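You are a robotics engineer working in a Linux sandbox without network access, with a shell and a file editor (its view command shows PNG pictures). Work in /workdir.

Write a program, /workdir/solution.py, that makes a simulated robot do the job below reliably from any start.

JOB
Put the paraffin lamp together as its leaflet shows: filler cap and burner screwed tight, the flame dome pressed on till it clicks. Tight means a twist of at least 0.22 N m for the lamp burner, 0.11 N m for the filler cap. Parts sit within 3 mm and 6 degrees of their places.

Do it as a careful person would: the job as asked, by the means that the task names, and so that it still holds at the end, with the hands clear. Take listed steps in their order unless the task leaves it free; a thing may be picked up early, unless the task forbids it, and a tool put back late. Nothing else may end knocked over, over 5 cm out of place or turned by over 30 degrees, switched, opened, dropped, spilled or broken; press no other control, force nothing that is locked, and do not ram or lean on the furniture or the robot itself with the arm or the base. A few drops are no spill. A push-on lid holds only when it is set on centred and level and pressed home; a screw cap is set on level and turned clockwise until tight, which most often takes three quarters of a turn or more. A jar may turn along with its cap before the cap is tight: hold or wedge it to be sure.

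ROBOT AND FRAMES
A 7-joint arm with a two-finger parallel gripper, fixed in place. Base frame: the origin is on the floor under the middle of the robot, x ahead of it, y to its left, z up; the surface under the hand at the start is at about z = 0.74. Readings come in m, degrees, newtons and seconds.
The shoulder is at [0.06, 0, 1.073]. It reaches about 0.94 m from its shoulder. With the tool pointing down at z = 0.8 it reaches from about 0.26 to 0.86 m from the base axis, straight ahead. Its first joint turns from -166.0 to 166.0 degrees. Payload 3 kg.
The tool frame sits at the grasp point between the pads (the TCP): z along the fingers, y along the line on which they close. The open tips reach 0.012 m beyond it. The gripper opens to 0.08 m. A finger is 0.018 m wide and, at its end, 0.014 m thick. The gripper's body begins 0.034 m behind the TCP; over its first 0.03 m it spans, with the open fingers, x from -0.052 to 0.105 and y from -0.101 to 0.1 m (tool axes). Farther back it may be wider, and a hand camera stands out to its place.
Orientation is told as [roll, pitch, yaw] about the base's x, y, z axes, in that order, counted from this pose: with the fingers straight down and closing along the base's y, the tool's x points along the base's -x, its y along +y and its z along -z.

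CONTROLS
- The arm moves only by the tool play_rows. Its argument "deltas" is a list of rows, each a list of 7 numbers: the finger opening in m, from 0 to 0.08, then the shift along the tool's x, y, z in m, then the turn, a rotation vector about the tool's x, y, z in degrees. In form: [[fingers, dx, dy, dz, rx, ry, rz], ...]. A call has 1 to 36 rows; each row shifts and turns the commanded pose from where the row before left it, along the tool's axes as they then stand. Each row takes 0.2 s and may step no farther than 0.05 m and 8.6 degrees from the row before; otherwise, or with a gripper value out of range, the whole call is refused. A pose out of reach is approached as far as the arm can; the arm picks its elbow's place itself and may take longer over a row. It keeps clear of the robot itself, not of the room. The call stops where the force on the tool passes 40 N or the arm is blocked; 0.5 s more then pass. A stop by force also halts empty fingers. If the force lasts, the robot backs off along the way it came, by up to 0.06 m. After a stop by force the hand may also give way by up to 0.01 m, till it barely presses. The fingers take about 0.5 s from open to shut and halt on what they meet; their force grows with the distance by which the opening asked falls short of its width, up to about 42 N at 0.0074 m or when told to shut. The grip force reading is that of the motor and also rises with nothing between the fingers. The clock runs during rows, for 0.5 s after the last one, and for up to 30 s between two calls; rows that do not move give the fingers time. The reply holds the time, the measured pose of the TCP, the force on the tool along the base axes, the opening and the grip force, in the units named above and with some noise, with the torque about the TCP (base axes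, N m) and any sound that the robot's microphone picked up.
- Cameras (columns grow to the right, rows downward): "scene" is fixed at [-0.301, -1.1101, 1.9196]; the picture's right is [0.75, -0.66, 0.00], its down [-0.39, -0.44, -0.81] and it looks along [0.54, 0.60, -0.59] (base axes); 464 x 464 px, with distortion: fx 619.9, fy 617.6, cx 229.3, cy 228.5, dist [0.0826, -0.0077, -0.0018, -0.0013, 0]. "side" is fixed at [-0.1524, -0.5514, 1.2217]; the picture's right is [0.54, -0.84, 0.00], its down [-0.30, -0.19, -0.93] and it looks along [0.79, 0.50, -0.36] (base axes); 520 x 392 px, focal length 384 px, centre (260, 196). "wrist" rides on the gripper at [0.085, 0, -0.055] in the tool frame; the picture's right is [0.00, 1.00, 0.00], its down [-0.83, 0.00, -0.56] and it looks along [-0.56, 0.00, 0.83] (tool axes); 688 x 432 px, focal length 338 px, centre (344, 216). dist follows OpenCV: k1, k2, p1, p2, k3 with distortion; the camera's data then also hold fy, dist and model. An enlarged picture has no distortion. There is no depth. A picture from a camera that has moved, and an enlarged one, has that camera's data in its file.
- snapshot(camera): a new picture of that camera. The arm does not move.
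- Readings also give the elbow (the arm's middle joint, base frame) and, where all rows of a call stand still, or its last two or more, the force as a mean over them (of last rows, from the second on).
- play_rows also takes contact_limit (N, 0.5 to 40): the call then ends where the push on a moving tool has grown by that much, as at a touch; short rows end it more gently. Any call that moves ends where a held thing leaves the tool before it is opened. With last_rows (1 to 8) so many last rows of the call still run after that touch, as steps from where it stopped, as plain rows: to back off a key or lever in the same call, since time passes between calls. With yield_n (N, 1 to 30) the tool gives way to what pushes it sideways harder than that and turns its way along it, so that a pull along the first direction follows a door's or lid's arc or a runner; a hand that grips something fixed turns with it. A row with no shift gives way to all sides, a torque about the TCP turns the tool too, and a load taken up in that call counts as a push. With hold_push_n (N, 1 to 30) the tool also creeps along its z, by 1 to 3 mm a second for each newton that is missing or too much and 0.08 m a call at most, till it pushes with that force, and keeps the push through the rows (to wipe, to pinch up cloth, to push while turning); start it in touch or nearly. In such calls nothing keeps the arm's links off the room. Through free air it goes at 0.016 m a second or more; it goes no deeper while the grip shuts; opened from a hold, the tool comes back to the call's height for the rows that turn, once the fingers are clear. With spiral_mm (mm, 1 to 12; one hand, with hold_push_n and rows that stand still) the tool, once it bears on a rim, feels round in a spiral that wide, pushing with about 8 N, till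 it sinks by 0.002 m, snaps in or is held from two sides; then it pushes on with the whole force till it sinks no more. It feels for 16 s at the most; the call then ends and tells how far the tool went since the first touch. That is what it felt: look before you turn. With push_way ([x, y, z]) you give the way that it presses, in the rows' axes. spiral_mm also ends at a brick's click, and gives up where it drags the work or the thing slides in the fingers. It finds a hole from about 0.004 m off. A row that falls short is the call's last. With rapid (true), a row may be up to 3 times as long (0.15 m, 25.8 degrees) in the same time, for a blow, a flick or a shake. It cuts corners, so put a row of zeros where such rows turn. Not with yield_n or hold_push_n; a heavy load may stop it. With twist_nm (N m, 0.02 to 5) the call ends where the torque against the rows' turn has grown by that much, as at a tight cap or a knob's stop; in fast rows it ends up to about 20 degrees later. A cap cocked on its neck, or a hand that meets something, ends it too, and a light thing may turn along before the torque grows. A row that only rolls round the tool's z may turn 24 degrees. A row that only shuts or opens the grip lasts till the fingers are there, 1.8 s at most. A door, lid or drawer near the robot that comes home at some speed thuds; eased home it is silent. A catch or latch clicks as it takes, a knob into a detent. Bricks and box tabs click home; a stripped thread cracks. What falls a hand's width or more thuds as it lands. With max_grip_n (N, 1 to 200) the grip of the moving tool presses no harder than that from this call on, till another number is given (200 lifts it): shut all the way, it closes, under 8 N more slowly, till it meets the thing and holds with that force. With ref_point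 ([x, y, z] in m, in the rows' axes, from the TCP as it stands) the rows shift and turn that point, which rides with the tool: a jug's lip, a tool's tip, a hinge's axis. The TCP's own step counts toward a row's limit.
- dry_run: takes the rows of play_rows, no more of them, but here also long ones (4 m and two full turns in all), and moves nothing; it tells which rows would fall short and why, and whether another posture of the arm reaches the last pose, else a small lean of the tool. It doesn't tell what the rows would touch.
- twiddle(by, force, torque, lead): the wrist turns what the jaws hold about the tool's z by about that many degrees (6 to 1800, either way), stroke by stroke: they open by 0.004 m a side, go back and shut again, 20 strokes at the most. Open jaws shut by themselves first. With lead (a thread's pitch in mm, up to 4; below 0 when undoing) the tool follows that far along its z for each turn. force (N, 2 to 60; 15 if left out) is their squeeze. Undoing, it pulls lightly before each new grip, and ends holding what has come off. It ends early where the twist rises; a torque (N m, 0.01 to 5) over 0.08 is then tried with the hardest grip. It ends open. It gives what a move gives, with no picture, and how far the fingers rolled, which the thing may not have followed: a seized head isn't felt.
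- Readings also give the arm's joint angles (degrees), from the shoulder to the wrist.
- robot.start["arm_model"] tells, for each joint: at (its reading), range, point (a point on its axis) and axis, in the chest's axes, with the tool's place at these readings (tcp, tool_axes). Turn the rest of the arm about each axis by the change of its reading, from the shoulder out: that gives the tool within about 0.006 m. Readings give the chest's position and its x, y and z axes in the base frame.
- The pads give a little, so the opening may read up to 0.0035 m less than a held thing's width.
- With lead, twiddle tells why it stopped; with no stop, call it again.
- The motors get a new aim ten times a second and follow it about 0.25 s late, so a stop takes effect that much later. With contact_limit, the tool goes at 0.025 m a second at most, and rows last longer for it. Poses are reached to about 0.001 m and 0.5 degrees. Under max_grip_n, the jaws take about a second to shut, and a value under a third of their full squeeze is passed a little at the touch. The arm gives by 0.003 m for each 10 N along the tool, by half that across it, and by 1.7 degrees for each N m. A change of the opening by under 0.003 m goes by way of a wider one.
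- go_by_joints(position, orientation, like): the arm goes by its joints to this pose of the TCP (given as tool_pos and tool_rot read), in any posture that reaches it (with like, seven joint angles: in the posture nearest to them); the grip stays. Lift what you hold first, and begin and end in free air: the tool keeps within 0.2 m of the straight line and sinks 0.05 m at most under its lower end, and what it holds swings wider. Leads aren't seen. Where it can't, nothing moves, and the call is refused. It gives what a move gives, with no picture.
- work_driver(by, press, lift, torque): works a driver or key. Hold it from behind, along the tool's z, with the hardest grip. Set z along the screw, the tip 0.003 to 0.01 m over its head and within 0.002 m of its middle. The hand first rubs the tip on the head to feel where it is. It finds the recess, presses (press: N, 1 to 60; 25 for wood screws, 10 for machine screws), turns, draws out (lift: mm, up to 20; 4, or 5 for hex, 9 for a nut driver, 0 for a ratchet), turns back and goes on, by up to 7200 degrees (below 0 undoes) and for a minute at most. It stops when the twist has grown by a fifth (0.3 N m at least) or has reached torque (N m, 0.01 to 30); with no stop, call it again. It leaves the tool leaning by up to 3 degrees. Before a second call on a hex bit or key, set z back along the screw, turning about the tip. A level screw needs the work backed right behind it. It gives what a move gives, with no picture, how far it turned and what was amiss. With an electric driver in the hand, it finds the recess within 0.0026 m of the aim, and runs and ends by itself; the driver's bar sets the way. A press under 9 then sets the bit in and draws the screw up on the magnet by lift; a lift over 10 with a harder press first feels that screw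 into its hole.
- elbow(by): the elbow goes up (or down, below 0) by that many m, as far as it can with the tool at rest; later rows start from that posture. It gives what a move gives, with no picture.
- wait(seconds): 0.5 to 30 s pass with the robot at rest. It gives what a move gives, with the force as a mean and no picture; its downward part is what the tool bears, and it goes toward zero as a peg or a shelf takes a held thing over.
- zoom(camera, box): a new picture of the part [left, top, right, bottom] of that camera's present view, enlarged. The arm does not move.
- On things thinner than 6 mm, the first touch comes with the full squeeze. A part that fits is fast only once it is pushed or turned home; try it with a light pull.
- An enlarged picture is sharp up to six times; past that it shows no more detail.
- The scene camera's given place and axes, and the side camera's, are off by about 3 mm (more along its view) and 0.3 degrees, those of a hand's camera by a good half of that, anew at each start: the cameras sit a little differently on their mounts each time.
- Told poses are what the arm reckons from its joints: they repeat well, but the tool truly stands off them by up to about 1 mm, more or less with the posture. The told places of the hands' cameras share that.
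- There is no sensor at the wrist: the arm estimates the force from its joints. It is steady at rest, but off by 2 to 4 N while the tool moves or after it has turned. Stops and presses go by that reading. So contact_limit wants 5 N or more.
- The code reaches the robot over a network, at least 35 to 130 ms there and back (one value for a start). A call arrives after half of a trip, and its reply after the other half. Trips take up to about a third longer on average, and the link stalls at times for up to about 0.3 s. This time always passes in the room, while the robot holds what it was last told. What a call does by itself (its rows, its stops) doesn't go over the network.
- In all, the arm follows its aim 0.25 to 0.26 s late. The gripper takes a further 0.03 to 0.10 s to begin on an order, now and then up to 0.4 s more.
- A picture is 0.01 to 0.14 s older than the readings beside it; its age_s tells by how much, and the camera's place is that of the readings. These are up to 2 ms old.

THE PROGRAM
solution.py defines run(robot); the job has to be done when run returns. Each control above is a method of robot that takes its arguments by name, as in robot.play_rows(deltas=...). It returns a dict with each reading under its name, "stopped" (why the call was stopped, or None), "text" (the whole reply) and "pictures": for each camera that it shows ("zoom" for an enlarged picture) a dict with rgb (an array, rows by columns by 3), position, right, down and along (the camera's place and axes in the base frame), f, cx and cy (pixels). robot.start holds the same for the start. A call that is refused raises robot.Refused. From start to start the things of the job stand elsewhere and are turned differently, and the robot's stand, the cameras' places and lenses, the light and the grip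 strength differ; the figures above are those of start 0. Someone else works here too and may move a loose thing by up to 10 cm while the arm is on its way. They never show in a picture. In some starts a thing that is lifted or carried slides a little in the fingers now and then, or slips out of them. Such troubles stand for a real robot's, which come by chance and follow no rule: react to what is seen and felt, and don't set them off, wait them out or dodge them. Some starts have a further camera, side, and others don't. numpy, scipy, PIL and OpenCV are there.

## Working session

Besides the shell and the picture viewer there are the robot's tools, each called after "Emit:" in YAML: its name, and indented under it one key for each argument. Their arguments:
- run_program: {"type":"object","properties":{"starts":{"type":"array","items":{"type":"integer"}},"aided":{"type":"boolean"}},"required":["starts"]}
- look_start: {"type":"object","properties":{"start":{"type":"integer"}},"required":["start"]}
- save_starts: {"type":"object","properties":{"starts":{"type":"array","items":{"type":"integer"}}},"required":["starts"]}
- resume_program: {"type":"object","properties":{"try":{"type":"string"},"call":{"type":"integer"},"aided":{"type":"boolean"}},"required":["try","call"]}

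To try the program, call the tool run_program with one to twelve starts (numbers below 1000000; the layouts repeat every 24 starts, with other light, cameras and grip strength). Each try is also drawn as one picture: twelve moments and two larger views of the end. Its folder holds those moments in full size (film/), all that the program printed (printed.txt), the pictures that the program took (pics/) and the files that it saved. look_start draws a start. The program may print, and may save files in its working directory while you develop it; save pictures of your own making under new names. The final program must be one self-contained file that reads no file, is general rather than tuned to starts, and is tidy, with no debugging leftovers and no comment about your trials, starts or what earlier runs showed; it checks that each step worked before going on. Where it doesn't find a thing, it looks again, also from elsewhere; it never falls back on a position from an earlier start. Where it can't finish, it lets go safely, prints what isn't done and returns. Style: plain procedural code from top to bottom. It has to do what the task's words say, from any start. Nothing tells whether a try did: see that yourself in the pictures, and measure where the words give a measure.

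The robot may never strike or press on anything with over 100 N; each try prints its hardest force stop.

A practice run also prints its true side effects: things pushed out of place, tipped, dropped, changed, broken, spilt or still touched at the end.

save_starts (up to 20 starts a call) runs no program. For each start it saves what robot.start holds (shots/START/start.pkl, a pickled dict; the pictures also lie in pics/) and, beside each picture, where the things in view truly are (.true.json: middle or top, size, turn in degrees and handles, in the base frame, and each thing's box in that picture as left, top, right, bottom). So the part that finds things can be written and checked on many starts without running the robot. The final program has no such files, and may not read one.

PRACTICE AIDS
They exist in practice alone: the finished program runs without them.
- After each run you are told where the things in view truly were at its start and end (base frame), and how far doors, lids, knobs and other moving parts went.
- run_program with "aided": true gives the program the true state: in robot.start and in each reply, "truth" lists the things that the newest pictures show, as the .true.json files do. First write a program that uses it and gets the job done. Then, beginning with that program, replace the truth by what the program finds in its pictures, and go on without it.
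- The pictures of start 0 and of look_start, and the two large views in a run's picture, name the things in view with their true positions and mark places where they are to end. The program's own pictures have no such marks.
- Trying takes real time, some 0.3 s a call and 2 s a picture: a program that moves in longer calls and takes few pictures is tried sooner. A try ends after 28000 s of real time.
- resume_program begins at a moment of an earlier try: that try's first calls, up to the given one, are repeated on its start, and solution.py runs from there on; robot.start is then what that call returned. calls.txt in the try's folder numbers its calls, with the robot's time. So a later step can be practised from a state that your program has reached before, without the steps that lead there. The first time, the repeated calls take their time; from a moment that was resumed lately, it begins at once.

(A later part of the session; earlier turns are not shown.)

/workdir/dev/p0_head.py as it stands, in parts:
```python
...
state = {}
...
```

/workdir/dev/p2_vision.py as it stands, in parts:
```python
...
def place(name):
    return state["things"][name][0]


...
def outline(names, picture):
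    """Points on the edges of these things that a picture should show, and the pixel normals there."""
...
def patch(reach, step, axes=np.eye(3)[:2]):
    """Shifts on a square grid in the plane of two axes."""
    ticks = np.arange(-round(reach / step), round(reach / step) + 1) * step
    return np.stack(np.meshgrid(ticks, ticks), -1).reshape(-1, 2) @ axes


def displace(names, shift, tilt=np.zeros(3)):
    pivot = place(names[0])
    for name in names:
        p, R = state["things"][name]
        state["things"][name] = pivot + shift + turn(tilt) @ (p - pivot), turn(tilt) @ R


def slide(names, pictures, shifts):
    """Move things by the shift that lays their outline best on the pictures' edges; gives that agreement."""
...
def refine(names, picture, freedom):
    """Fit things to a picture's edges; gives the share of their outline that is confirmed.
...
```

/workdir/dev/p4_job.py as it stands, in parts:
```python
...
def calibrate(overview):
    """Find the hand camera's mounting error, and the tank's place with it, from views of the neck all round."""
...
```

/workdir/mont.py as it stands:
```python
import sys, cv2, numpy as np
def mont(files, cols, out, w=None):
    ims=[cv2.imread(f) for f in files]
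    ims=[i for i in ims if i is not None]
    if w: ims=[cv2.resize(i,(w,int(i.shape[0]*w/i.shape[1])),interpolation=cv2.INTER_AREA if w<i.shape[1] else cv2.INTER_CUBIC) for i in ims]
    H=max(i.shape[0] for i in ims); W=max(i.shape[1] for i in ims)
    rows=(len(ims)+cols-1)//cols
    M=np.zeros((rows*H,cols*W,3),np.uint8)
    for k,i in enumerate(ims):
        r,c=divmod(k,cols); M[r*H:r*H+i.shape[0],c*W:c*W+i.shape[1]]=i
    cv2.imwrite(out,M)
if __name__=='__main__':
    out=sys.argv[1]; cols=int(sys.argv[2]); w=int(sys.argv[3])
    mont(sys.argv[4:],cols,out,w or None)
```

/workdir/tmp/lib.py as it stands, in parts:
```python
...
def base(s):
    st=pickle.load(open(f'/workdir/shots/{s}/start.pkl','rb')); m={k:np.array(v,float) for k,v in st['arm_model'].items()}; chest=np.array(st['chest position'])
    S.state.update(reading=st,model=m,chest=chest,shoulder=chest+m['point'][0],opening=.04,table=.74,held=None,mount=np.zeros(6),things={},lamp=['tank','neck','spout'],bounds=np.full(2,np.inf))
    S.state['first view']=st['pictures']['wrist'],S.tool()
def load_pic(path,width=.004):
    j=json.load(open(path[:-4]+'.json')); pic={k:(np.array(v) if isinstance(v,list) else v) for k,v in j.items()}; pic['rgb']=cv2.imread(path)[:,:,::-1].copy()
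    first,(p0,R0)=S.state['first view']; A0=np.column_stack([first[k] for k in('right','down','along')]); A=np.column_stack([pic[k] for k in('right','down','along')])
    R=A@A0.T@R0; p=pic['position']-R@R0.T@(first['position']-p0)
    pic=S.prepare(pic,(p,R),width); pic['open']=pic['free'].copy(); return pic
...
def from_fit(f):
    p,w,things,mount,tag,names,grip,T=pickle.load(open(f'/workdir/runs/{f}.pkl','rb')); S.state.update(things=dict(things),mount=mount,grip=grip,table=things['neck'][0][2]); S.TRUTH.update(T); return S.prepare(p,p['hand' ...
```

```bash
cd /workdir; cat tmp/lg.sh; for d in runs/031_*; do echo $d; grep -E "TROUBLE|HEARD|offset|placed|STOP|put down|nudge|pressed|spiral" $d/log.txt | cut -c1-150; done
```

```text
#!/bin/bash
# lg.sh run-glob pattern
for d in $(ls -d /workdir/runs/$1* | sort -V); do echo "== $(basename $d)"; grep -E "$2" $d/log.txt | sed -E 's/ t[0-9]+ / /' | cut -c1-${3:-150}; done
runs/031_start1
73 t106 STOP play_rows stopped in row 6: the force on the tool changed by as much as was asked; the commanded pose now lies on the ro
75 t108 STOP play_rows stopped in row 3: the force on the tool changed by as much as was asked; the commanded pose now lies on the ro
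77 t111 STOP play_rows stopped in row 3: the force on the tool changed by as much as was asked; the commanded pose now lies on the ro
79 t113 STOP play_rows stopped in row 3: the force on the tool changed by as much as was asked; the commanded pose now lies on the ro
83 t117 placed cap [-0.377 0.343 0]
166 t261 STOP play_rows stopped in row 13: the force on the tool changed by as much as was asked; the commanded pose now lies on the r
169 t264 placed wick [0.339 -0.913 0]
208 t308 STOP play_rows stopped in row 12: the force on the tool changed by as much as was asked; the commanded pose now lies on the r
210 t310 STOP play_rows stopped in row 3: the force on the tool changed by as much as was asked; the commanded pose now lies on the ro
212 t312 STOP play_rows stopped in row 3: the force on the tool changed by as much as was asked; the commanded pose now lies on the ro
214 t314 STOP play_rows stopped in row 3: the force on the tool changed by as much as was asked; the commanded pose now lies on the ro
218 t318 placed burner [0.618 0.07 0]
269 t421 offset [-0.489 0.274 -0] [0.626 0.794] fit20
302 t462 nudge 23.6 0.561 [-0.489 0.274 0]
305 t465 nudge 22.5 -1.04 [0.913 -0.488 0]
334 t509 offset [0.68 -0.516 -0] [0.681 0.809] fit27
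365 t549 nudge 24.1 0.854 [0.68 -0.516 0]
368 t552 nudge 22.4 1.01 [0.76 -0.676 0]
371 t554 nudge 20.4 0.917 [0.71 -0.581 0]
374 t556 nudge 18.5 0.0596 [0.036 -0.051 0]
403 t603 offset [-0.035 0.003 -0] [0.728 0.782] fit36
438 t649 STOP play_rows stopped in row 12: the force on the tool changed by as much as was asked; the commanded pose now lies on the r
438 t649 HEARD snap play_rows
441 t652 placed dome [0.368 0.241 0]
481 t701 STOP play_rows stopped in row 12: the force on the tool changed by as much as was asked; the commanded pose now lies on the r
483 t703 STOP play_rows stopped in row 3: the force on the tool changed by as much as was asked; the commanded pose now lies on the ro
485 t706 STOP play_rows stopped in row 3: the force on the tool changed by as much as was asked; the commanded pose now lies on the ro
487 t708 STOP play_rows stopped in row 3: the force on the tool changed by as much as was asked; the commanded pose now lies on the ro
491 t712 placed ring [-0.377 0.39 0]
527 t755 STOP play_rows stopped in row 5: the force on the tool changed by as much as was asked; the commanded pose now lies on the ro
529 t757 STOP play_rows stopped in row 4: the force on the tool changed by as much as was asked; the commanded pose now lies on the ro
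531 t761 STOP play_rows stopped in row 10: the force on the tool changed by as much as was asked; the commanded pose now lies on the r
533 t764 STOP play_rows stopped in row 3: the force on the tool changed by as much as was asked; the commanded pose now lies on the ro
537 t767 placed chimney [0.109 1.08 0]
577 t824 STOP play_rows stopped in row 12: the force on the tool changed by as much as was asked; the commanded pose now lies on the r
580 t827 placed shade [0.824 -0.297 0]
runs/031_start2
38 t66 TROUBLE the views of the tank do not agree
108 t175 STOP play_rows stopped in row 8: the force on the tool changed by as much as was asked; the commanded pose now lies on the ro
111 t178 placed cap [-0.102 -0.082 0]
190 t331 STOP play_rows stopped in row 12: the force on the tool changed by as much as was asked; the commanded pose now lies on the r
193 t334 placed wick [0.878 -0.482 0]
228 t374 STOP play_rows stopped in row 11: the force on the tool changed by as much as was asked; the commanded pose now lies on the r
231 t376 placed burner [-0.076 0.146 0]
282 t481 offset [0.522 0.019 -0] [0.634 0.794] fit20
314 t522 nudge 24 0.523 [0.522 0.019 0]
317 t524 nudge 22.9 0.391 [0.384 0.191 0]
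320 t527 nudge 22.1 -0.0517 [-0.058 0.169 0]
348 t574 offset [-0.016 -0.059 -0] [0.64 0.827] fit28
365 t598 TROUBLE the fingers missed the dome
422 t681 STOP play_rows stopped in row 12: the force on the tool changed by as much as was asked; the commanded pose now lies on the r
422 t681 HEARD snap play_rows
425 t684 placed dome [-0.193 0.016 0]
467 t730 STOP play_rows stopped in row 12: the force on the tool changed by as much as was asked; the commanded pose now lies on the r
470 t733 placed ring [-0.043 -0.036 0]
507 t776 STOP play_rows stopped in row 12: the force on the tool changed by as much as was asked; the commanded pose now lies on the r
509 t778 STOP play_rows stopped in row 3: the force on the tool changed by as much as was asked; the commanded pose now lies on the ro
511 t781 STOP play_rows stopped in row 3: the force on the tool changed by as much as was asked; the commanded pose now lies on the ro
513 t783 STOP play_rows stopped in row 3: the force on the tool changed by as much as was asked; the commanded pose now lies on the ro
517 t788 placed chimney [-0.273 0.085 0]
521 t793 TROUBLE the shade is not where it was seen
582 t888 STOP play_rows stopped in row 14: the force on the tool changed by as much as was asked; the commanded pose now lies on the r
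585 t891 placed shade [-0.236 -0.491 0]
runs/031_start3
38 t66 TROUBLE the views of the tank do not agree
112 t178 STOP play_rows stopped in row 6: the force on the tool changed by as much as was asked; the commanded pose now lies on the ro
114 t180 STOP play_rows stopped in row 3: the force on the tool changed by as much as was asked; the commanded pose now lies on the ro
116 t182 STOP play_rows stopped in row 3: the force on the tool changed by as much as was asked; the commanded pose now lies on the ro
118 t185 STOP play_rows stopped in row 3: the force on the tool changed by as much as was asked; the commanded pose now lies on the ro
122 t189 placed cap [0.159 -0.001 0]
207 t341 STOP play_rows stopped in row 12: the force on the tool changed by as much as was asked; the commanded pose now lies on the r
210 t344 placed wick [1.8 -0.8 0]
247 t386 STOP play_rows stopped in row 11: the force on the tool changed by as much as was asked; the commanded pose now lies on the r
249 t388 STOP play_rows stopped in row 3: the force on the tool changed by as much as was asked; the commanded pose now lies on the ro
251 t390 STOP play_rows stopped in row 3: the force on the tool changed by as much as was asked; the commanded pose now lies on the ro
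253 t393 STOP play_rows stopped in row 3: the force on the tool changed by as much as was asked; the commanded pose now lies on the ro
257 t397 placed burner [-0.112 0.001 0]
306 t501 offset [0.12 0.246 -0] [0.652 0.801] fit20
341 t541 STOP play_rows stopped in row 10: the force on the tool changed by as much as was asked; the commanded pose now lies on the r
341 t541 HEARD snap play_rows
343 t544 STOP play_rows stopped in row 3: the force on the tool changed by as much as was asked; the commanded pose now lies on the ro
345 t546 STOP play_rows stopped in row 3: the force on the tool changed by as much as was asked; the commanded pose now lies on the ro
347 t548 STOP play_rows stopped in row 3: the force on the tool changed by as much as was asked; the commanded pose now lies on the ro
349 t554 STOP play_rows stopped in row 5: it sank and bears again, or is held from two sides; the commanded pose is now the measured o
349 t554 spiral stopped in row 5: it sank and bears again, or is held from two sides; the commanded pose is now the measured one [-0.3 0 2.9]
351 t556 STOP play_rows stopped in row 4: the force on the tool changed by as much as was asked; the commanded pose now lies on the ro
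353 t559 STOP play_rows stopped in row 3: the force on the tool changed by as much as was asked; the commanded pose now lies on the ro
355 t561 STOP play_rows stopped in row 3: the force on the tool changed by as much as was asked; the commanded pose now lies on the ro
357 t563 STOP play_rows stopped in row 3: the force on the tool changed by as much as was asked; the commanded pose now lies on the ro
359 t566 HEARD pop play_rows
359 t566 TROUBLE the dome does not go down to its place
360 t568 put down dome [0.442 0.28 0.739] 0.16
368 t580 STOP play_rows stopped in row 9: the force on the tool changed by as much as was asked; the commanded pose now lies on the ro
370 t582 STOP play_rows stopped in row 3: the force on the tool changed by as much as was asked; the commanded pose now lies on the ro
372 t585 STOP play_rows stopped in row 4: the force on the tool changed by as much as was asked; the commanded pose now lies on the ro
374 t588 STOP play_rows stopped in row 4: the force on the tool changed by as much as was asked; the commanded pose now lies on the ro
431 t670 STOP play_rows stopped in row 11: the force on the tool changed by as much as was asked; the commanded pose now lies on the r
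431 t670 HEARD snap play_rows
434 t673 placed dome [0.37 -0.091 0]
475 t719 STOP play_rows stopped in row 9: the force on the tool changed by as much as was asked; the commanded pose now lies on the ro
477 t722 STOP play_rows stopped in row 3: the force on the tool changed by as much as was asked; the commanded pose now lies on the ro
479 t724 STOP play_rows stopped in row 3: the force on the tool changed by as much as was asked; the commanded pose now lies on the ro
481 t726 STOP play_rows stopped in row 3: the force on the tool changed by as much as was asked; the commanded pose now lies on the ro
483 t738 STOP play_rows stopped in row 5: it sank and bears again, or is held from two sides; the commanded pose is now the measured o
483 t738 spiral stopped in row 5: it sank and bears again, or is held from two sides; the commanded pose is now the measured one [0.2 -1.3 3.6]
485 t740 STOP play_rows stopped in row 4: the force on the tool changed by as much as was asked; the commanded pose now lies on the ro
487 t743 STOP play_rows stopped in row 3: the force on the tool changed by as much as was asked; the commanded pose now lies on the ro
489 t745 STOP play_rows stopped in row 4: the force on the tool changed by as much as was asked; the commanded pose now lies on the ro
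491 t748 STOP play_rows stopped in row 3: the force on the tool changed by as much as was asked; the commanded pose now lies on the ro
493 t750 TROUBLE the ring does not go down to its place
494 t752 put down ring [0.513 0.081 0.739] 0.16
496 t756 STOP go_by_joints the held thing left the tool; the commanded pose is now the measured one
496 t756 TROUBLE the ring has slipped out of the fingers
553 t840 STOP play_rows stopped in row 12: the force on the tool changed by as much as was asked; the commanded pose now lies on the r
556 t843 placed ring [0.738 0.507 0]
594 t885 STOP play_rows stopped in row 12: the force on the tool changed by as much as was asked; the commanded pose now lies on the r
597 t888 placed chimney [-0.109 0.765 0]
639 t946 STOP play_rows stopped in row 13: the force on the tool changed by as much as was asked; the commanded pose now lies on the r
641 t948 STOP play_rows stopped in row 3: the force on the tool changed by as much as was asked; the commanded pose now lies on the ro
643 t950 STOP play_rows stopped in row 3: the force on the tool changed by as much as was asked; the commanded pose now lies on the ro
645 t953 STOP play_rows stopped in row 3: the force on the tool changed by as much as was asked; the commanded pose now lies on the ro
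649 t957 placed shade [0.6 0.008 0]
runs/031_start6
74 t103 STOP play_rows stopped in row 7: the force on the tool changed by as much as was asked; the commanded pose now lies on the ro
76 t105 STOP play_rows stopped in row 3: the force on the tool changed by as much as was asked; the commanded pose now lies on the ro
78 t108 STOP play_rows stopped in row 3: the force on the tool changed by as much as was asked; the commanded pose now lies on the ro
80 t110 STOP play_rows stopped in row 2: the force on the tool changed by as much as was asked; the commanded pose now lies on the ro
84 t114 placed cap [-0.481 0.688 0]
144 t234 STOP play_rows stopped in row 6: the held thing left the tool; the commanded pose is now the measured one
144 t234 TROUBLE the wick has slipped out of the fingers
202 t341 TROUBLE not found: wick
259 t466 TROUBLE not found: wick
316 t587 TROUBLE not found: wick
372 t717 TROUBLE not found: wick
430 t852 TROUBLE not found: wick
```

```bash
cd /workdir
grep -E " cal |TROUBLE" runs/031_start*/log.txt | cut -c1-200; echo; sed -n '/pick dome/,/TROUBLE/p' runs/031_start2/log.txt | head -12 | cut -c1-170; grep -E "found dome|found shade|pick shade|measure \(shade|measure \(dome" runs/031_start2/log.txt | cut -c1-170; echo; grep -E "inhand|lower|grip| set " runs/031_start3/log.txt | sed -n '/grip dome/,/chimney/p' | cut -c1-170;  sed -n '/pick wick/,/TROUBLE/p' runs/031_start6/log.txt | head -12 | cut -c1-170
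```

```text
runs/031_start1/log.txt:38 t65 cal [0.07 0.054 0.107 0.04 0.035 0.14 0.108 0.113] [1.8 0.9 -0.8] [0.014 -0.097 -0.172] -0.62
runs/031_start2/log.txt:38 t66 cal [0.201 0.148 0.186 0.14 0.223 0.193] [-1.8 1.9 -0.6] [0.186 0.092 0.155] -0.798
runs/031_start2/log.txt:38 t66 TROUBLE the views of the tank do not agree
runs/031_start2/log.txt:77 t138 cal [0.047 0.042 0.132 0.092 0.104 0.036 0.057] [-1.6 1.2 -0.7] [0.013 0.035 -0.06] -0.672
runs/031_start2/log.txt:365 t598 TROUBLE the fingers missed the dome
runs/031_start2/log.txt:521 t793 TROUBLE the shade is not where it was seen
runs/031_start3/log.txt:38 t66 cal [0.132 0.179 0.088 0.155 0.077 0.168] [0.878 -0.488 -1.03] [-0.263 -0.183 -0.227] -0.829
runs/031_start3/log.txt:38 t66 TROUBLE the views of the tank do not agree
runs/031_start3/log.txt:77 t136 cal [0.123 0.185 0.285 0.364 0.181 0.067 0.066 0.097] [0.839 0.172 -0.578] [-0.037 -0.207 -0.13] -1.01
runs/031_start3/log.txt:359 t566 TROUBLE the dome does not go down to its place
runs/031_start3/log.txt:493 t750 TROUBLE the ring does not go down to its place
runs/031_start3/log.txt:496 t756 TROUBLE the ring has slipped out of the fingers
runs/031_start6/log.txt:38 t63 cal [0.125 0.092 0.257 0.225 0.102 0.066 0.174 0.042] [-0.7 -2.1 -0.9] [-0.164 -0.058 -0.094] -0.416
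runs/031_start6/log.txt:144 t234 TROUBLE the wick has slipped out of the fingers
runs/031_start6/log.txt:202 t341 TROUBLE not found: wick
runs/031_start6/log.txt:259 t466 TROUBLE not found: wick
runs/031_start6/log.txt:316 t587 TROUBLE not found: wick
runs/031_start6/log.txt:372 t717 TROUBLE not found: wick
runs/031_start6/log.txt:430 t852 TROUBLE not found: wick

349 t576 pick dome (1.13 1.22) [-46.2 5.8 -0.1 152 -2.7 37.5 -4]
349 t576 travel 0.0351 0.0315 (19 142 0)
354 t586 measure (dome) 0.693 0.887 [-0.363 0.436 0] err[-0.4  0.4] fit29
360 t593 lower [-0.537 0.064 -0.948] (0.4 -0.1 0.7)
365 t598 grip dome 0 19 [-0.237 0.264 0.652]
365 t598 TROUBLE the fingers missed the dome
387 t639 pick dome (1.08 1.15) [-36.6 3.8 -0.1 155 -2.9 36.5 -4.2]
387 t639 travel 0.0477 0.035 (0 175 0)
394 t649 measure (dome) 0.712 0.889 [0.332 -0.428 0] err[0.3 0.6] fit30
399 t656 lower [-0.332 -0.172 -0.748] (0.5 0.8 -0.4)
404 t661 grip dome 0.0342 27.4 [-0.132 -0.672 -0.548]
405 t661 inhand dome 0.827 1 [-0.049 0.992 -0.226] [0.221 -0.238 0.059] fit31
20 t26 found shade 0.75 0.382 err[1.  2.5]
20 t26 found dome 0.687 0.293 err[-2.5  1. ]
59 t97 found shade 0.762 0.383 err[1.  2.5]
59 t97 found dome 0.684 0.311 err[-2.  1.]
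354 t586 measure (dome) 0.693 0.887 [-0.363 0.436 0] err[-0.4  0.4] fit29
386 t627 found shade 0.771 0.387 err[1.  2.5]
386 t627 found dome 0.678 0.48 err[0. 1.]
394 t649 measure (dome) 0.712 0.889 [0.332 -0.428 0] err[0.3 0.6] fit30
425 t684 measure (dome) 0.728 0.881 [-0.193 0.016 0] err[-0.4  1.1] fit34
518 t789 pick shade (0.93) [11.7 53.6 15.3 77.3 62.7 57.3 59.9]
521 t793 measure (shade) 0.649 0.382 [-0.134 -0.674 0] err[0.9 1.8] fit45
543 t824 found shade 0.782 0.389 err[1.  2.5]
544 t834 pick shade (0.88) [52.8 46.2 -19.1 90.6 -87.4 32.7 -51.9]
551 t843 measure (shade) 0.725 0.476 [-0.348 -0.604 0] err[0.7 1.9] fit46
585 t891 measure (shade) 0.738 0.613 [-0.236 -0.491 0] err[-0.2  1.1] fit50

321 t521 grip dome 0.0337 24.5 [0.103 0.094 -0.092]
322 t521 inhand dome 0.944 1 [0.747 -0.142 -0.342] [0.098 -0.031 0] fit22
329 t529 inhand dome 0.918 1 [-0.19 -0.398 -0.208] [0.079 -0.017 0] fit23
336 t536 lower [0.165 0.112 -0.433] (0.8 -0.5 0.3)
348 t550 lower [-0.1 0 7.9] (0.3 0.5 -0.4)
358 t564 lower [0 0 7.9] (0.2 -0.1 -0.3)
358 t564 set dome 2.87 err[ 0.9 -0.2]
366 t574 inhand dome 0.866 30 [-0.4 0.9 2.9] [0.165 -0.049 0.001] fit25
375 t588 lower [0.3 -0.1 6.2] (-0.9 -0.6 0.2)
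410 t648 lower [0.676 0.46 -0.192] (-1.4 0.9 0.1)
415 t653 grip dome 0.034 24.1 [0.176 -0.24 -0.292]
416 t653 inhand dome 0.934 1 [0.12 0.647 -0.27] [0.07 -0.117 0] fit27
419 t658 inhand dome 0.945 1 [0.552 -0.678 -0.371] [-0.045 0.053 -0] fit28
426 t664 lower [0.355 0.022 0.403] (-0.9 -0.1 -1.2)
431 t670 lower [0.1 -0.4 4.5] (1.1 -0.2 2.2)
431 t670 set dome -0.497 err[ 1.  -0.5]
449 t692 lower [-0.057 -0.519 0.008] (2 1.3 1.7)
454 t697 grip ring 0.0588 24.2 [0.343 0.481 -0.192]
455 t697 inhand ring 0.676 1 [-0.092 0.653 -0.582] [0.061 -0.074 -0] fit32
463 t706 inhand ring 0.793 1 [0.134 -0.525 -0.587] [0.002 0.077 0] fit33
470 t714 lower [-0.211 0.501 0.398] (-0.5 0.6 0.2)
482 t728 lower [0.2 -0.1 11.4] (-0.2 0 0.7)
492 t749 lower [0.2 0 8.4] (0.3 0.1 -0.1)
492 t749 set ring 3.4 err[ 1.1 -0.3]
531 t814 lower [-0.036 0.054 -0.092] (0.6 -0.6 1.9)
532 t816 grip ring 0.0598 24.3 [-0.036 -0.146 0.008]
533 t816 inhand ring 0.723 1 [0.305 0.228 -0.722] [0.06 -0.097 0] fit36
541 t826 inhand ring 0.799 1 [0.147 -0.155 -0.569] [-0.03 0.124 -0] fit37
548 t833 lower [-0.29 -0.798 0.147] (1.1 -1.2 0.6)
553 t840 lower [0.6 0.3 4.6] (-1.3 0.6 2.1)
553 t840 set ring -0.353 err[ 1.5 -0.9]
569 t859 lower [0.041 0.045 0.108] (1.6 -0.4 0.4)
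574 t864 grip chimney 0.036 24.5 [1.04 0.145 -0.192]
131 t215 pick wick (1.29) [-26.3 59.7 -0 54 -0 66.3 -186]
131 t215 travel 0.0383 0.0345 (0 79 0)
134 t220 measure (wick) 0.686 0.686 [-0.214 0.481 0] err[-0.2 -0. ] fit08
137 t226 lower [0.014 0.219 -0.284] (0.8 2.8 1.6)
142 t231 grip wick 0.0185 23 [0.114 0.119 -0.084]
143 t231 inhand wick 0.728 1 [0.057 0.315 0.462] [-0.367 -0.096 0.001] fit09
144 t234 STOP play_rows stopped in row 6: the held thing left the tool; the commanded pose is now the measured one
144 t234 TROUBLE the wick has slipped out of the fingers
```

View /workdir/runs/031_start6/film.png

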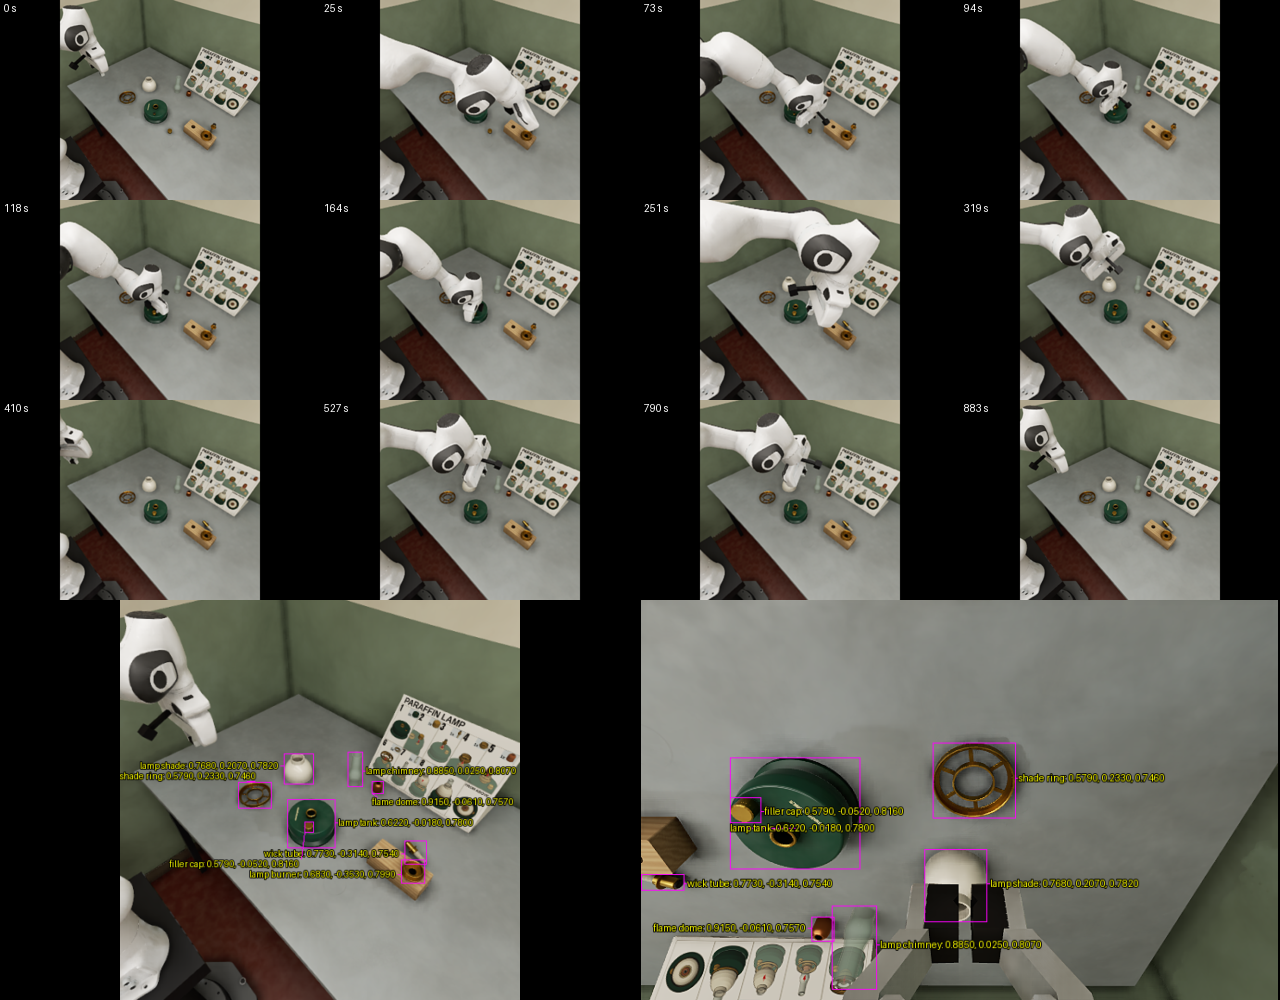

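```bash
cd /workdir
python3 - <<'E'
import glob,re,collections,numpy as np
d=collections.defaultdict(list)
for f in glob.glob('runs/027_*/log.txt')+glob.glob('runs/031_*/log.txt'):
    for l in open(f):
        m=re.search(r'measure \((.*?)\) (\S+) (\S+)',l)
        if m: d[m[1]].append((float(m[2]),float(m[3])))
for k,v in d.items():
    v=np.array(v); print('%-20s n%3d agree %.2f..%.2f share %.2f..%.2f sum min %.2f'%(k,len(v),v[:,0].min(),v[:,0].max(),v[:,1].min(),v[:,1].max(),v.sum(1).min()))
E
grep -h "inhand" runs/031_start1/log.txt | cut -c1-90; ls runs/031_start2/pics | head -24 | grep png | tr '\n' ' '; python3 mont.py tmp/m.png 4 344 $(ls runs/031_start2/pics/*zoom.png | head -8) $(ls runs/031_start3/pics/*zoom.png | head -8)
```

```text
cap                  n 24 agree 0.43..0.66 share 0.62..0.89 sum min 1.12
spout                n  6 agree 0.55..0.62 share 0.81..0.86 sum min 1.36
wick                 n 23 agree 0.53..0.70 share 0.68..0.78 sum min 1.21
neck                 n  5 agree 0.51..0.65 share 0.57..0.69 sum min 1.08
burner               n 41 agree 0.39..0.67 share 0.43..0.74 sum min 0.82
neck wick            n  5 agree 0.64..0.69 share 0.70..0.80 sum min 1.38
chimney              n 12 agree 0.55..0.70 share 0.65..0.81 sum min 1.20
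dome                 n 12 agree 0.51..0.76 share 0.87..0.93 sum min 1.39
ring                 n 11 agree 0.71..0.77 share 0.43..0.69 sum min 1.15
burner ring          n  5 agree 0.68..0.74 share 0.52..0.59 sum min 1.21
shade                n  9 agree 0.65..0.82 share 0.38..0.61 sum min 1.03
burner ring chimney  n  4 agree 0.72..0.79 share 0.55..0.69 sum min 1.28
58 t90 inhand cap 0.921 1 [0.172 -0.619 -0.47] [0.423 -0.006 0.002] fit02
66 t100 inhand cap 0.913 1 [-0.092 -0.282 -0.928] [0.022 -0.041 0] fit03
148 t239 inhand wick 0.712 1 [-0.045 0.163 -0.073] [-0.076 -0.357 0.001] fit09
154 t246 inhand wick 0.664 1 [-0.567 0.106 -0.308] [0.754 -0.126 0.008] fit10
189 t285 inhand burner 0.802 1 [0.526 -0.091 -0.125] [0.054 -0.121 0] fit14
196 t294 inhand burner 0.847 1 [0.088 0.694 -0.9] [0.031 -0.004 0] fit15
423 t632 inhand dome 0.857 1 [0.712 -0.064 -0.519] [0.124 -0.134 0.034] fit38
430 t640 inhand dome 0.871 1 [0.361 0.401 -0.56] [-0.012 -0.048 -0.003] fit39
463 t678 inhand ring 0.658 1 [0.789 -0.495 -0.77] [-0.091 -0 -0] fit43
471 t689 inhand ring 0.793 1 [-0.398 0.783 -0.878] [0.322 0.07 0.001] fit44
509 t735 inhand chimney 0.767 1 [0.512 0.146 -0.3] [0.087 -0.391 0.024] fit48
515 t743 inhand chimney 0.784 1 [0.198 0.633 -0.93] [0.015 -0.133 0.005] fit49
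555 t789 inhand shade 0.945 1 [0.2 0.1 -1.8] [0.049 -0.09 0.091] fit53
564 t800 inhand shade 0.943 1 [1.25 0.049 -0.199] [-0.032 -0.073 -0.061] fit54
000_scene.png 000_side.png 000_wrist.png 004_wrist.png 007_wrist.png 009_wrist.png 011_wrist.png 014_wrist.png 019_wrist.png 021_wrist.png 024_wrist.png 027_zoom.png 
```

View /workdir/tmp/m.png

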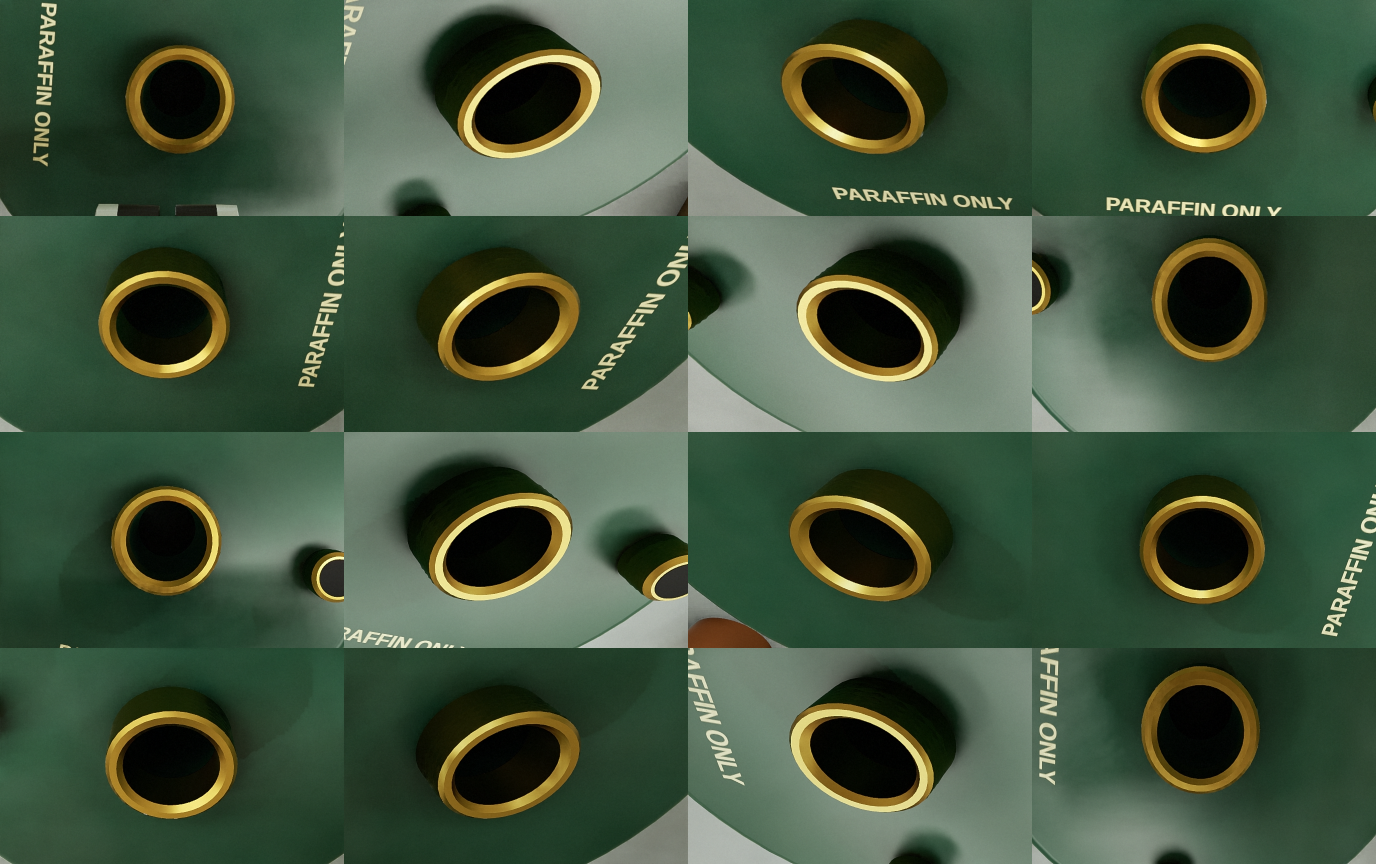

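```bash
cd /workdir/tmp; cat > t_cal.py <<'E'
from lib import *
import re
_ref=S.refine
for run in sys.argv[1:]:
    s=int(run.split('start')[1]); base(s); from_fit(f'{run}/fit01'); true=S.place('neck').copy()
    pics=[load_pic(f) for f in sorted(glob.glob(f'/workdir/runs/{run}/pics/*zoom.png'))[:8]]
    for k in range(3):
        from_fit(f'{run}/fit01'); S.state['mount']=np.zeros(6); S.displace(S.state['lamp'],np.array([[0,0,0],[2,-2,0],[-2,2,0]][k])/1000+(.74-true[2])*S.UP)
        it=iter(pics); S.shoot=lambda *a:next(it); S.travel=lambda q:0; S.approaches=lambda p,*a:(np.zeros(len(p)),p); shares=[]
        def ref(*a): shares.append(_ref(*a)); return shares[-1]
        S.refine=ref; sl=S.slide; S.note=lambda *a,**k:print(*map(S.fmt,a))
        try: S.calibrate([])
        except S.Trouble as t: print(t)
        print('   ',np.reshape(shares,(-1,8)).round(2).tolist())
E
python3 t_cal.py 031_start2 031_start3 031_start1
```

```text
cal [0.088 0.257 0.056 0.205 0.154 0.302 0.236 0.114] [-1.7 1.8 -0.8] [0.153 0.009 0.118] -0.463
    [[0.51, 0.86, 0.83, 0.66, 0.9, 0.75, 0.85, 0.81], [0.52, 0.79, 0.54, 0.63, 0.69, 0.65, 0.63, 0.5]]
cal [0.053 0.094 0.049 0.14 0.13 0.115] [-1.7 1.7 -1.1] [0.169 0.07 0.014] -0.345
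the views of the tank do not agree
    [[0.56, 0.87, 0.82, 0.73, 0.91, 0.74, 0.88, 0.85], [0.57, 0.72, 0.43, 0.56, 0.69, 0.49, 0.66, 0.51]]
cal [0.136 0.089 0.079 0.137 0.185 0.213] [-2.3 1.6 -0.5] [0.117 0.154 0.003] -0.747
the views of the tank do not agree
    [[0.51, 0.86, 0.82, 0.69, 0.91, 0.74, 0.85, 0.85], [0.57, 0.72, 0.49, 0.57, 0.64, 0.51, 0.47, 0.58]]
cal [0.408 0.383 0.067 0.14 0.207 0.378 0.031 0.171] [1.14 -0.18 -0.856] [-0.17 -0.32 -0.157] -0.578
    [[0.88, 0.87, 0.92, 0.89, 0.9, 0.9, 0.88, 0.86], [0.72, 0.73, 0.73, 0.75, 0.73, 0.58, 0.82, 0.6]]
cal [0.227 0.334 0.061 0.112 0.134 0.343 0.042 0.066] [1.07 0.268 -0.743] [-0.067 -0.303 -0.087] -0.695
    [[0.91, 0.88, 0.92, 0.94, 0.89, 0.91, 0.9, 0.82], [0.62, 0.53, 0.54, 0.66, 0.63, 0.59, 0.64, 0.53]]
cal [0.226 0.249 0.136 0.098 0.164 0.353 0.15 0.217] [1.02 -0.187 -0.782] [-0.147 -0.247 -0.177] -0.801
    [[0.89, 0.87, 0.91, 0.89, 0.91, 0.91, 0.88, 0.85], [0.66, 0.67, 0.59, 0.62, 0.55, 0.54, 0.73, 0.52]]
cal [0.198 0.164 0.15 0.054 0.127 0.272 0.184 0.171] [1.6 1 -0.6] [0.036 -0.017 -0.119] -0.951
    [[0.91, 0.86, 0.91, 0.89, 0.89, 0.89, 0.88, 0.81], [0.67, 0.67, 0.81, 0.8, 0.87, 0.78, 0.81, 0.53]]
cal [0.052 0.055 0.045 0.064 0.062 0.065] [1.9 0.9 -1.4] [0.023 -0.103 -0.195] -0.0144
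the views of the tank do not agree
    [[0.92, 0.86, 0.91, 0.93, 0.87, 0.89, 0.9, 0.8], [0.69, 0.44, 0.59, 0.68, 0.66, 0.67, 0.62, 0.46]]
cal [0.229 0.168 0.138 0.064 0.189 0.262 0.167 0.21] [1.5 0.8 -0.6] [0.02 0.048 -0.137] -1.05
    [[0.87, 0.86, 0.92, 0.88, 0.91, 0.9, 0.89, 0.79], [0.64, 0.61, 0.63, 0.64, 0.61, 0.64, 0.65, 0.51]]
```

```bash
cd /workdir/tmp; cat > t_cal2.py <<'E'
from lib import *
run='031_start1'; base(1); from_fit(f'{run}/fit01'); true=S.place('neck').copy(); mount=S.state['mount']
pics=[load_pic(f) for f in sorted(glob.glob(f'/workdir/runs/{run}/pics/*zoom.png'))[:8]]
for m,dz,dt in ((0,.74-true[2],0),(1,0,0),(1,.74-true[2],0),(1,0,.0006),(1,.001,0)):
    out=[]
    for k,p in enumerate(pics):
        from_fit(f'{run}/fit01'); S.state['mount']=mount*m; S.displace(S.state['lamp'],dz*S.UP); S.displace(['tank'],dt*S.UP)
        S.slide(['neck'],[p],S.patch(.005,.0005)); out.append((round(S.refine(['neck'],p,S.LEVEL),2),len(S.outline(['neck'],p)[0])))
    print(m,round(dz*1000,2),dt,[(float(a),b) for a,b in out])
E
python3 t_cal2.py
```

```text
0 0.62 0 [(0.91, 500), (0.86, 550), (0.91, 595), (0.89, 605), (0.89, 604), (0.89, 543), (0.88, 552), (0.81, 472)]
1 0 0 [(0.6, 646), (0.51, 549), (0.64, 623), (0.66, 795), (0.63, 810), (0.57, 591), (0.57, 555), (0.49, 670)]
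1 0.62 0 [(0.71, 668), (0.54, 592), (0.83, 602), (0.7, 730), (0.81, 749), (0.77, 591), (0.7, 588), (0.55, 665)]
1 0 0.0006 [(0.68, 275), (0.63, 258), (0.72, 267), (0.72, 312), (0.7, 321), (0.71, 267), (0.63, 251), (0.48, 278)]
1 1.0 0 [(0.86, 671), (0.71, 593), (0.89, 597), (0.78, 714), (0.87, 735), (0.87, 587), (0.84, 584), (0.63, 669)]
```

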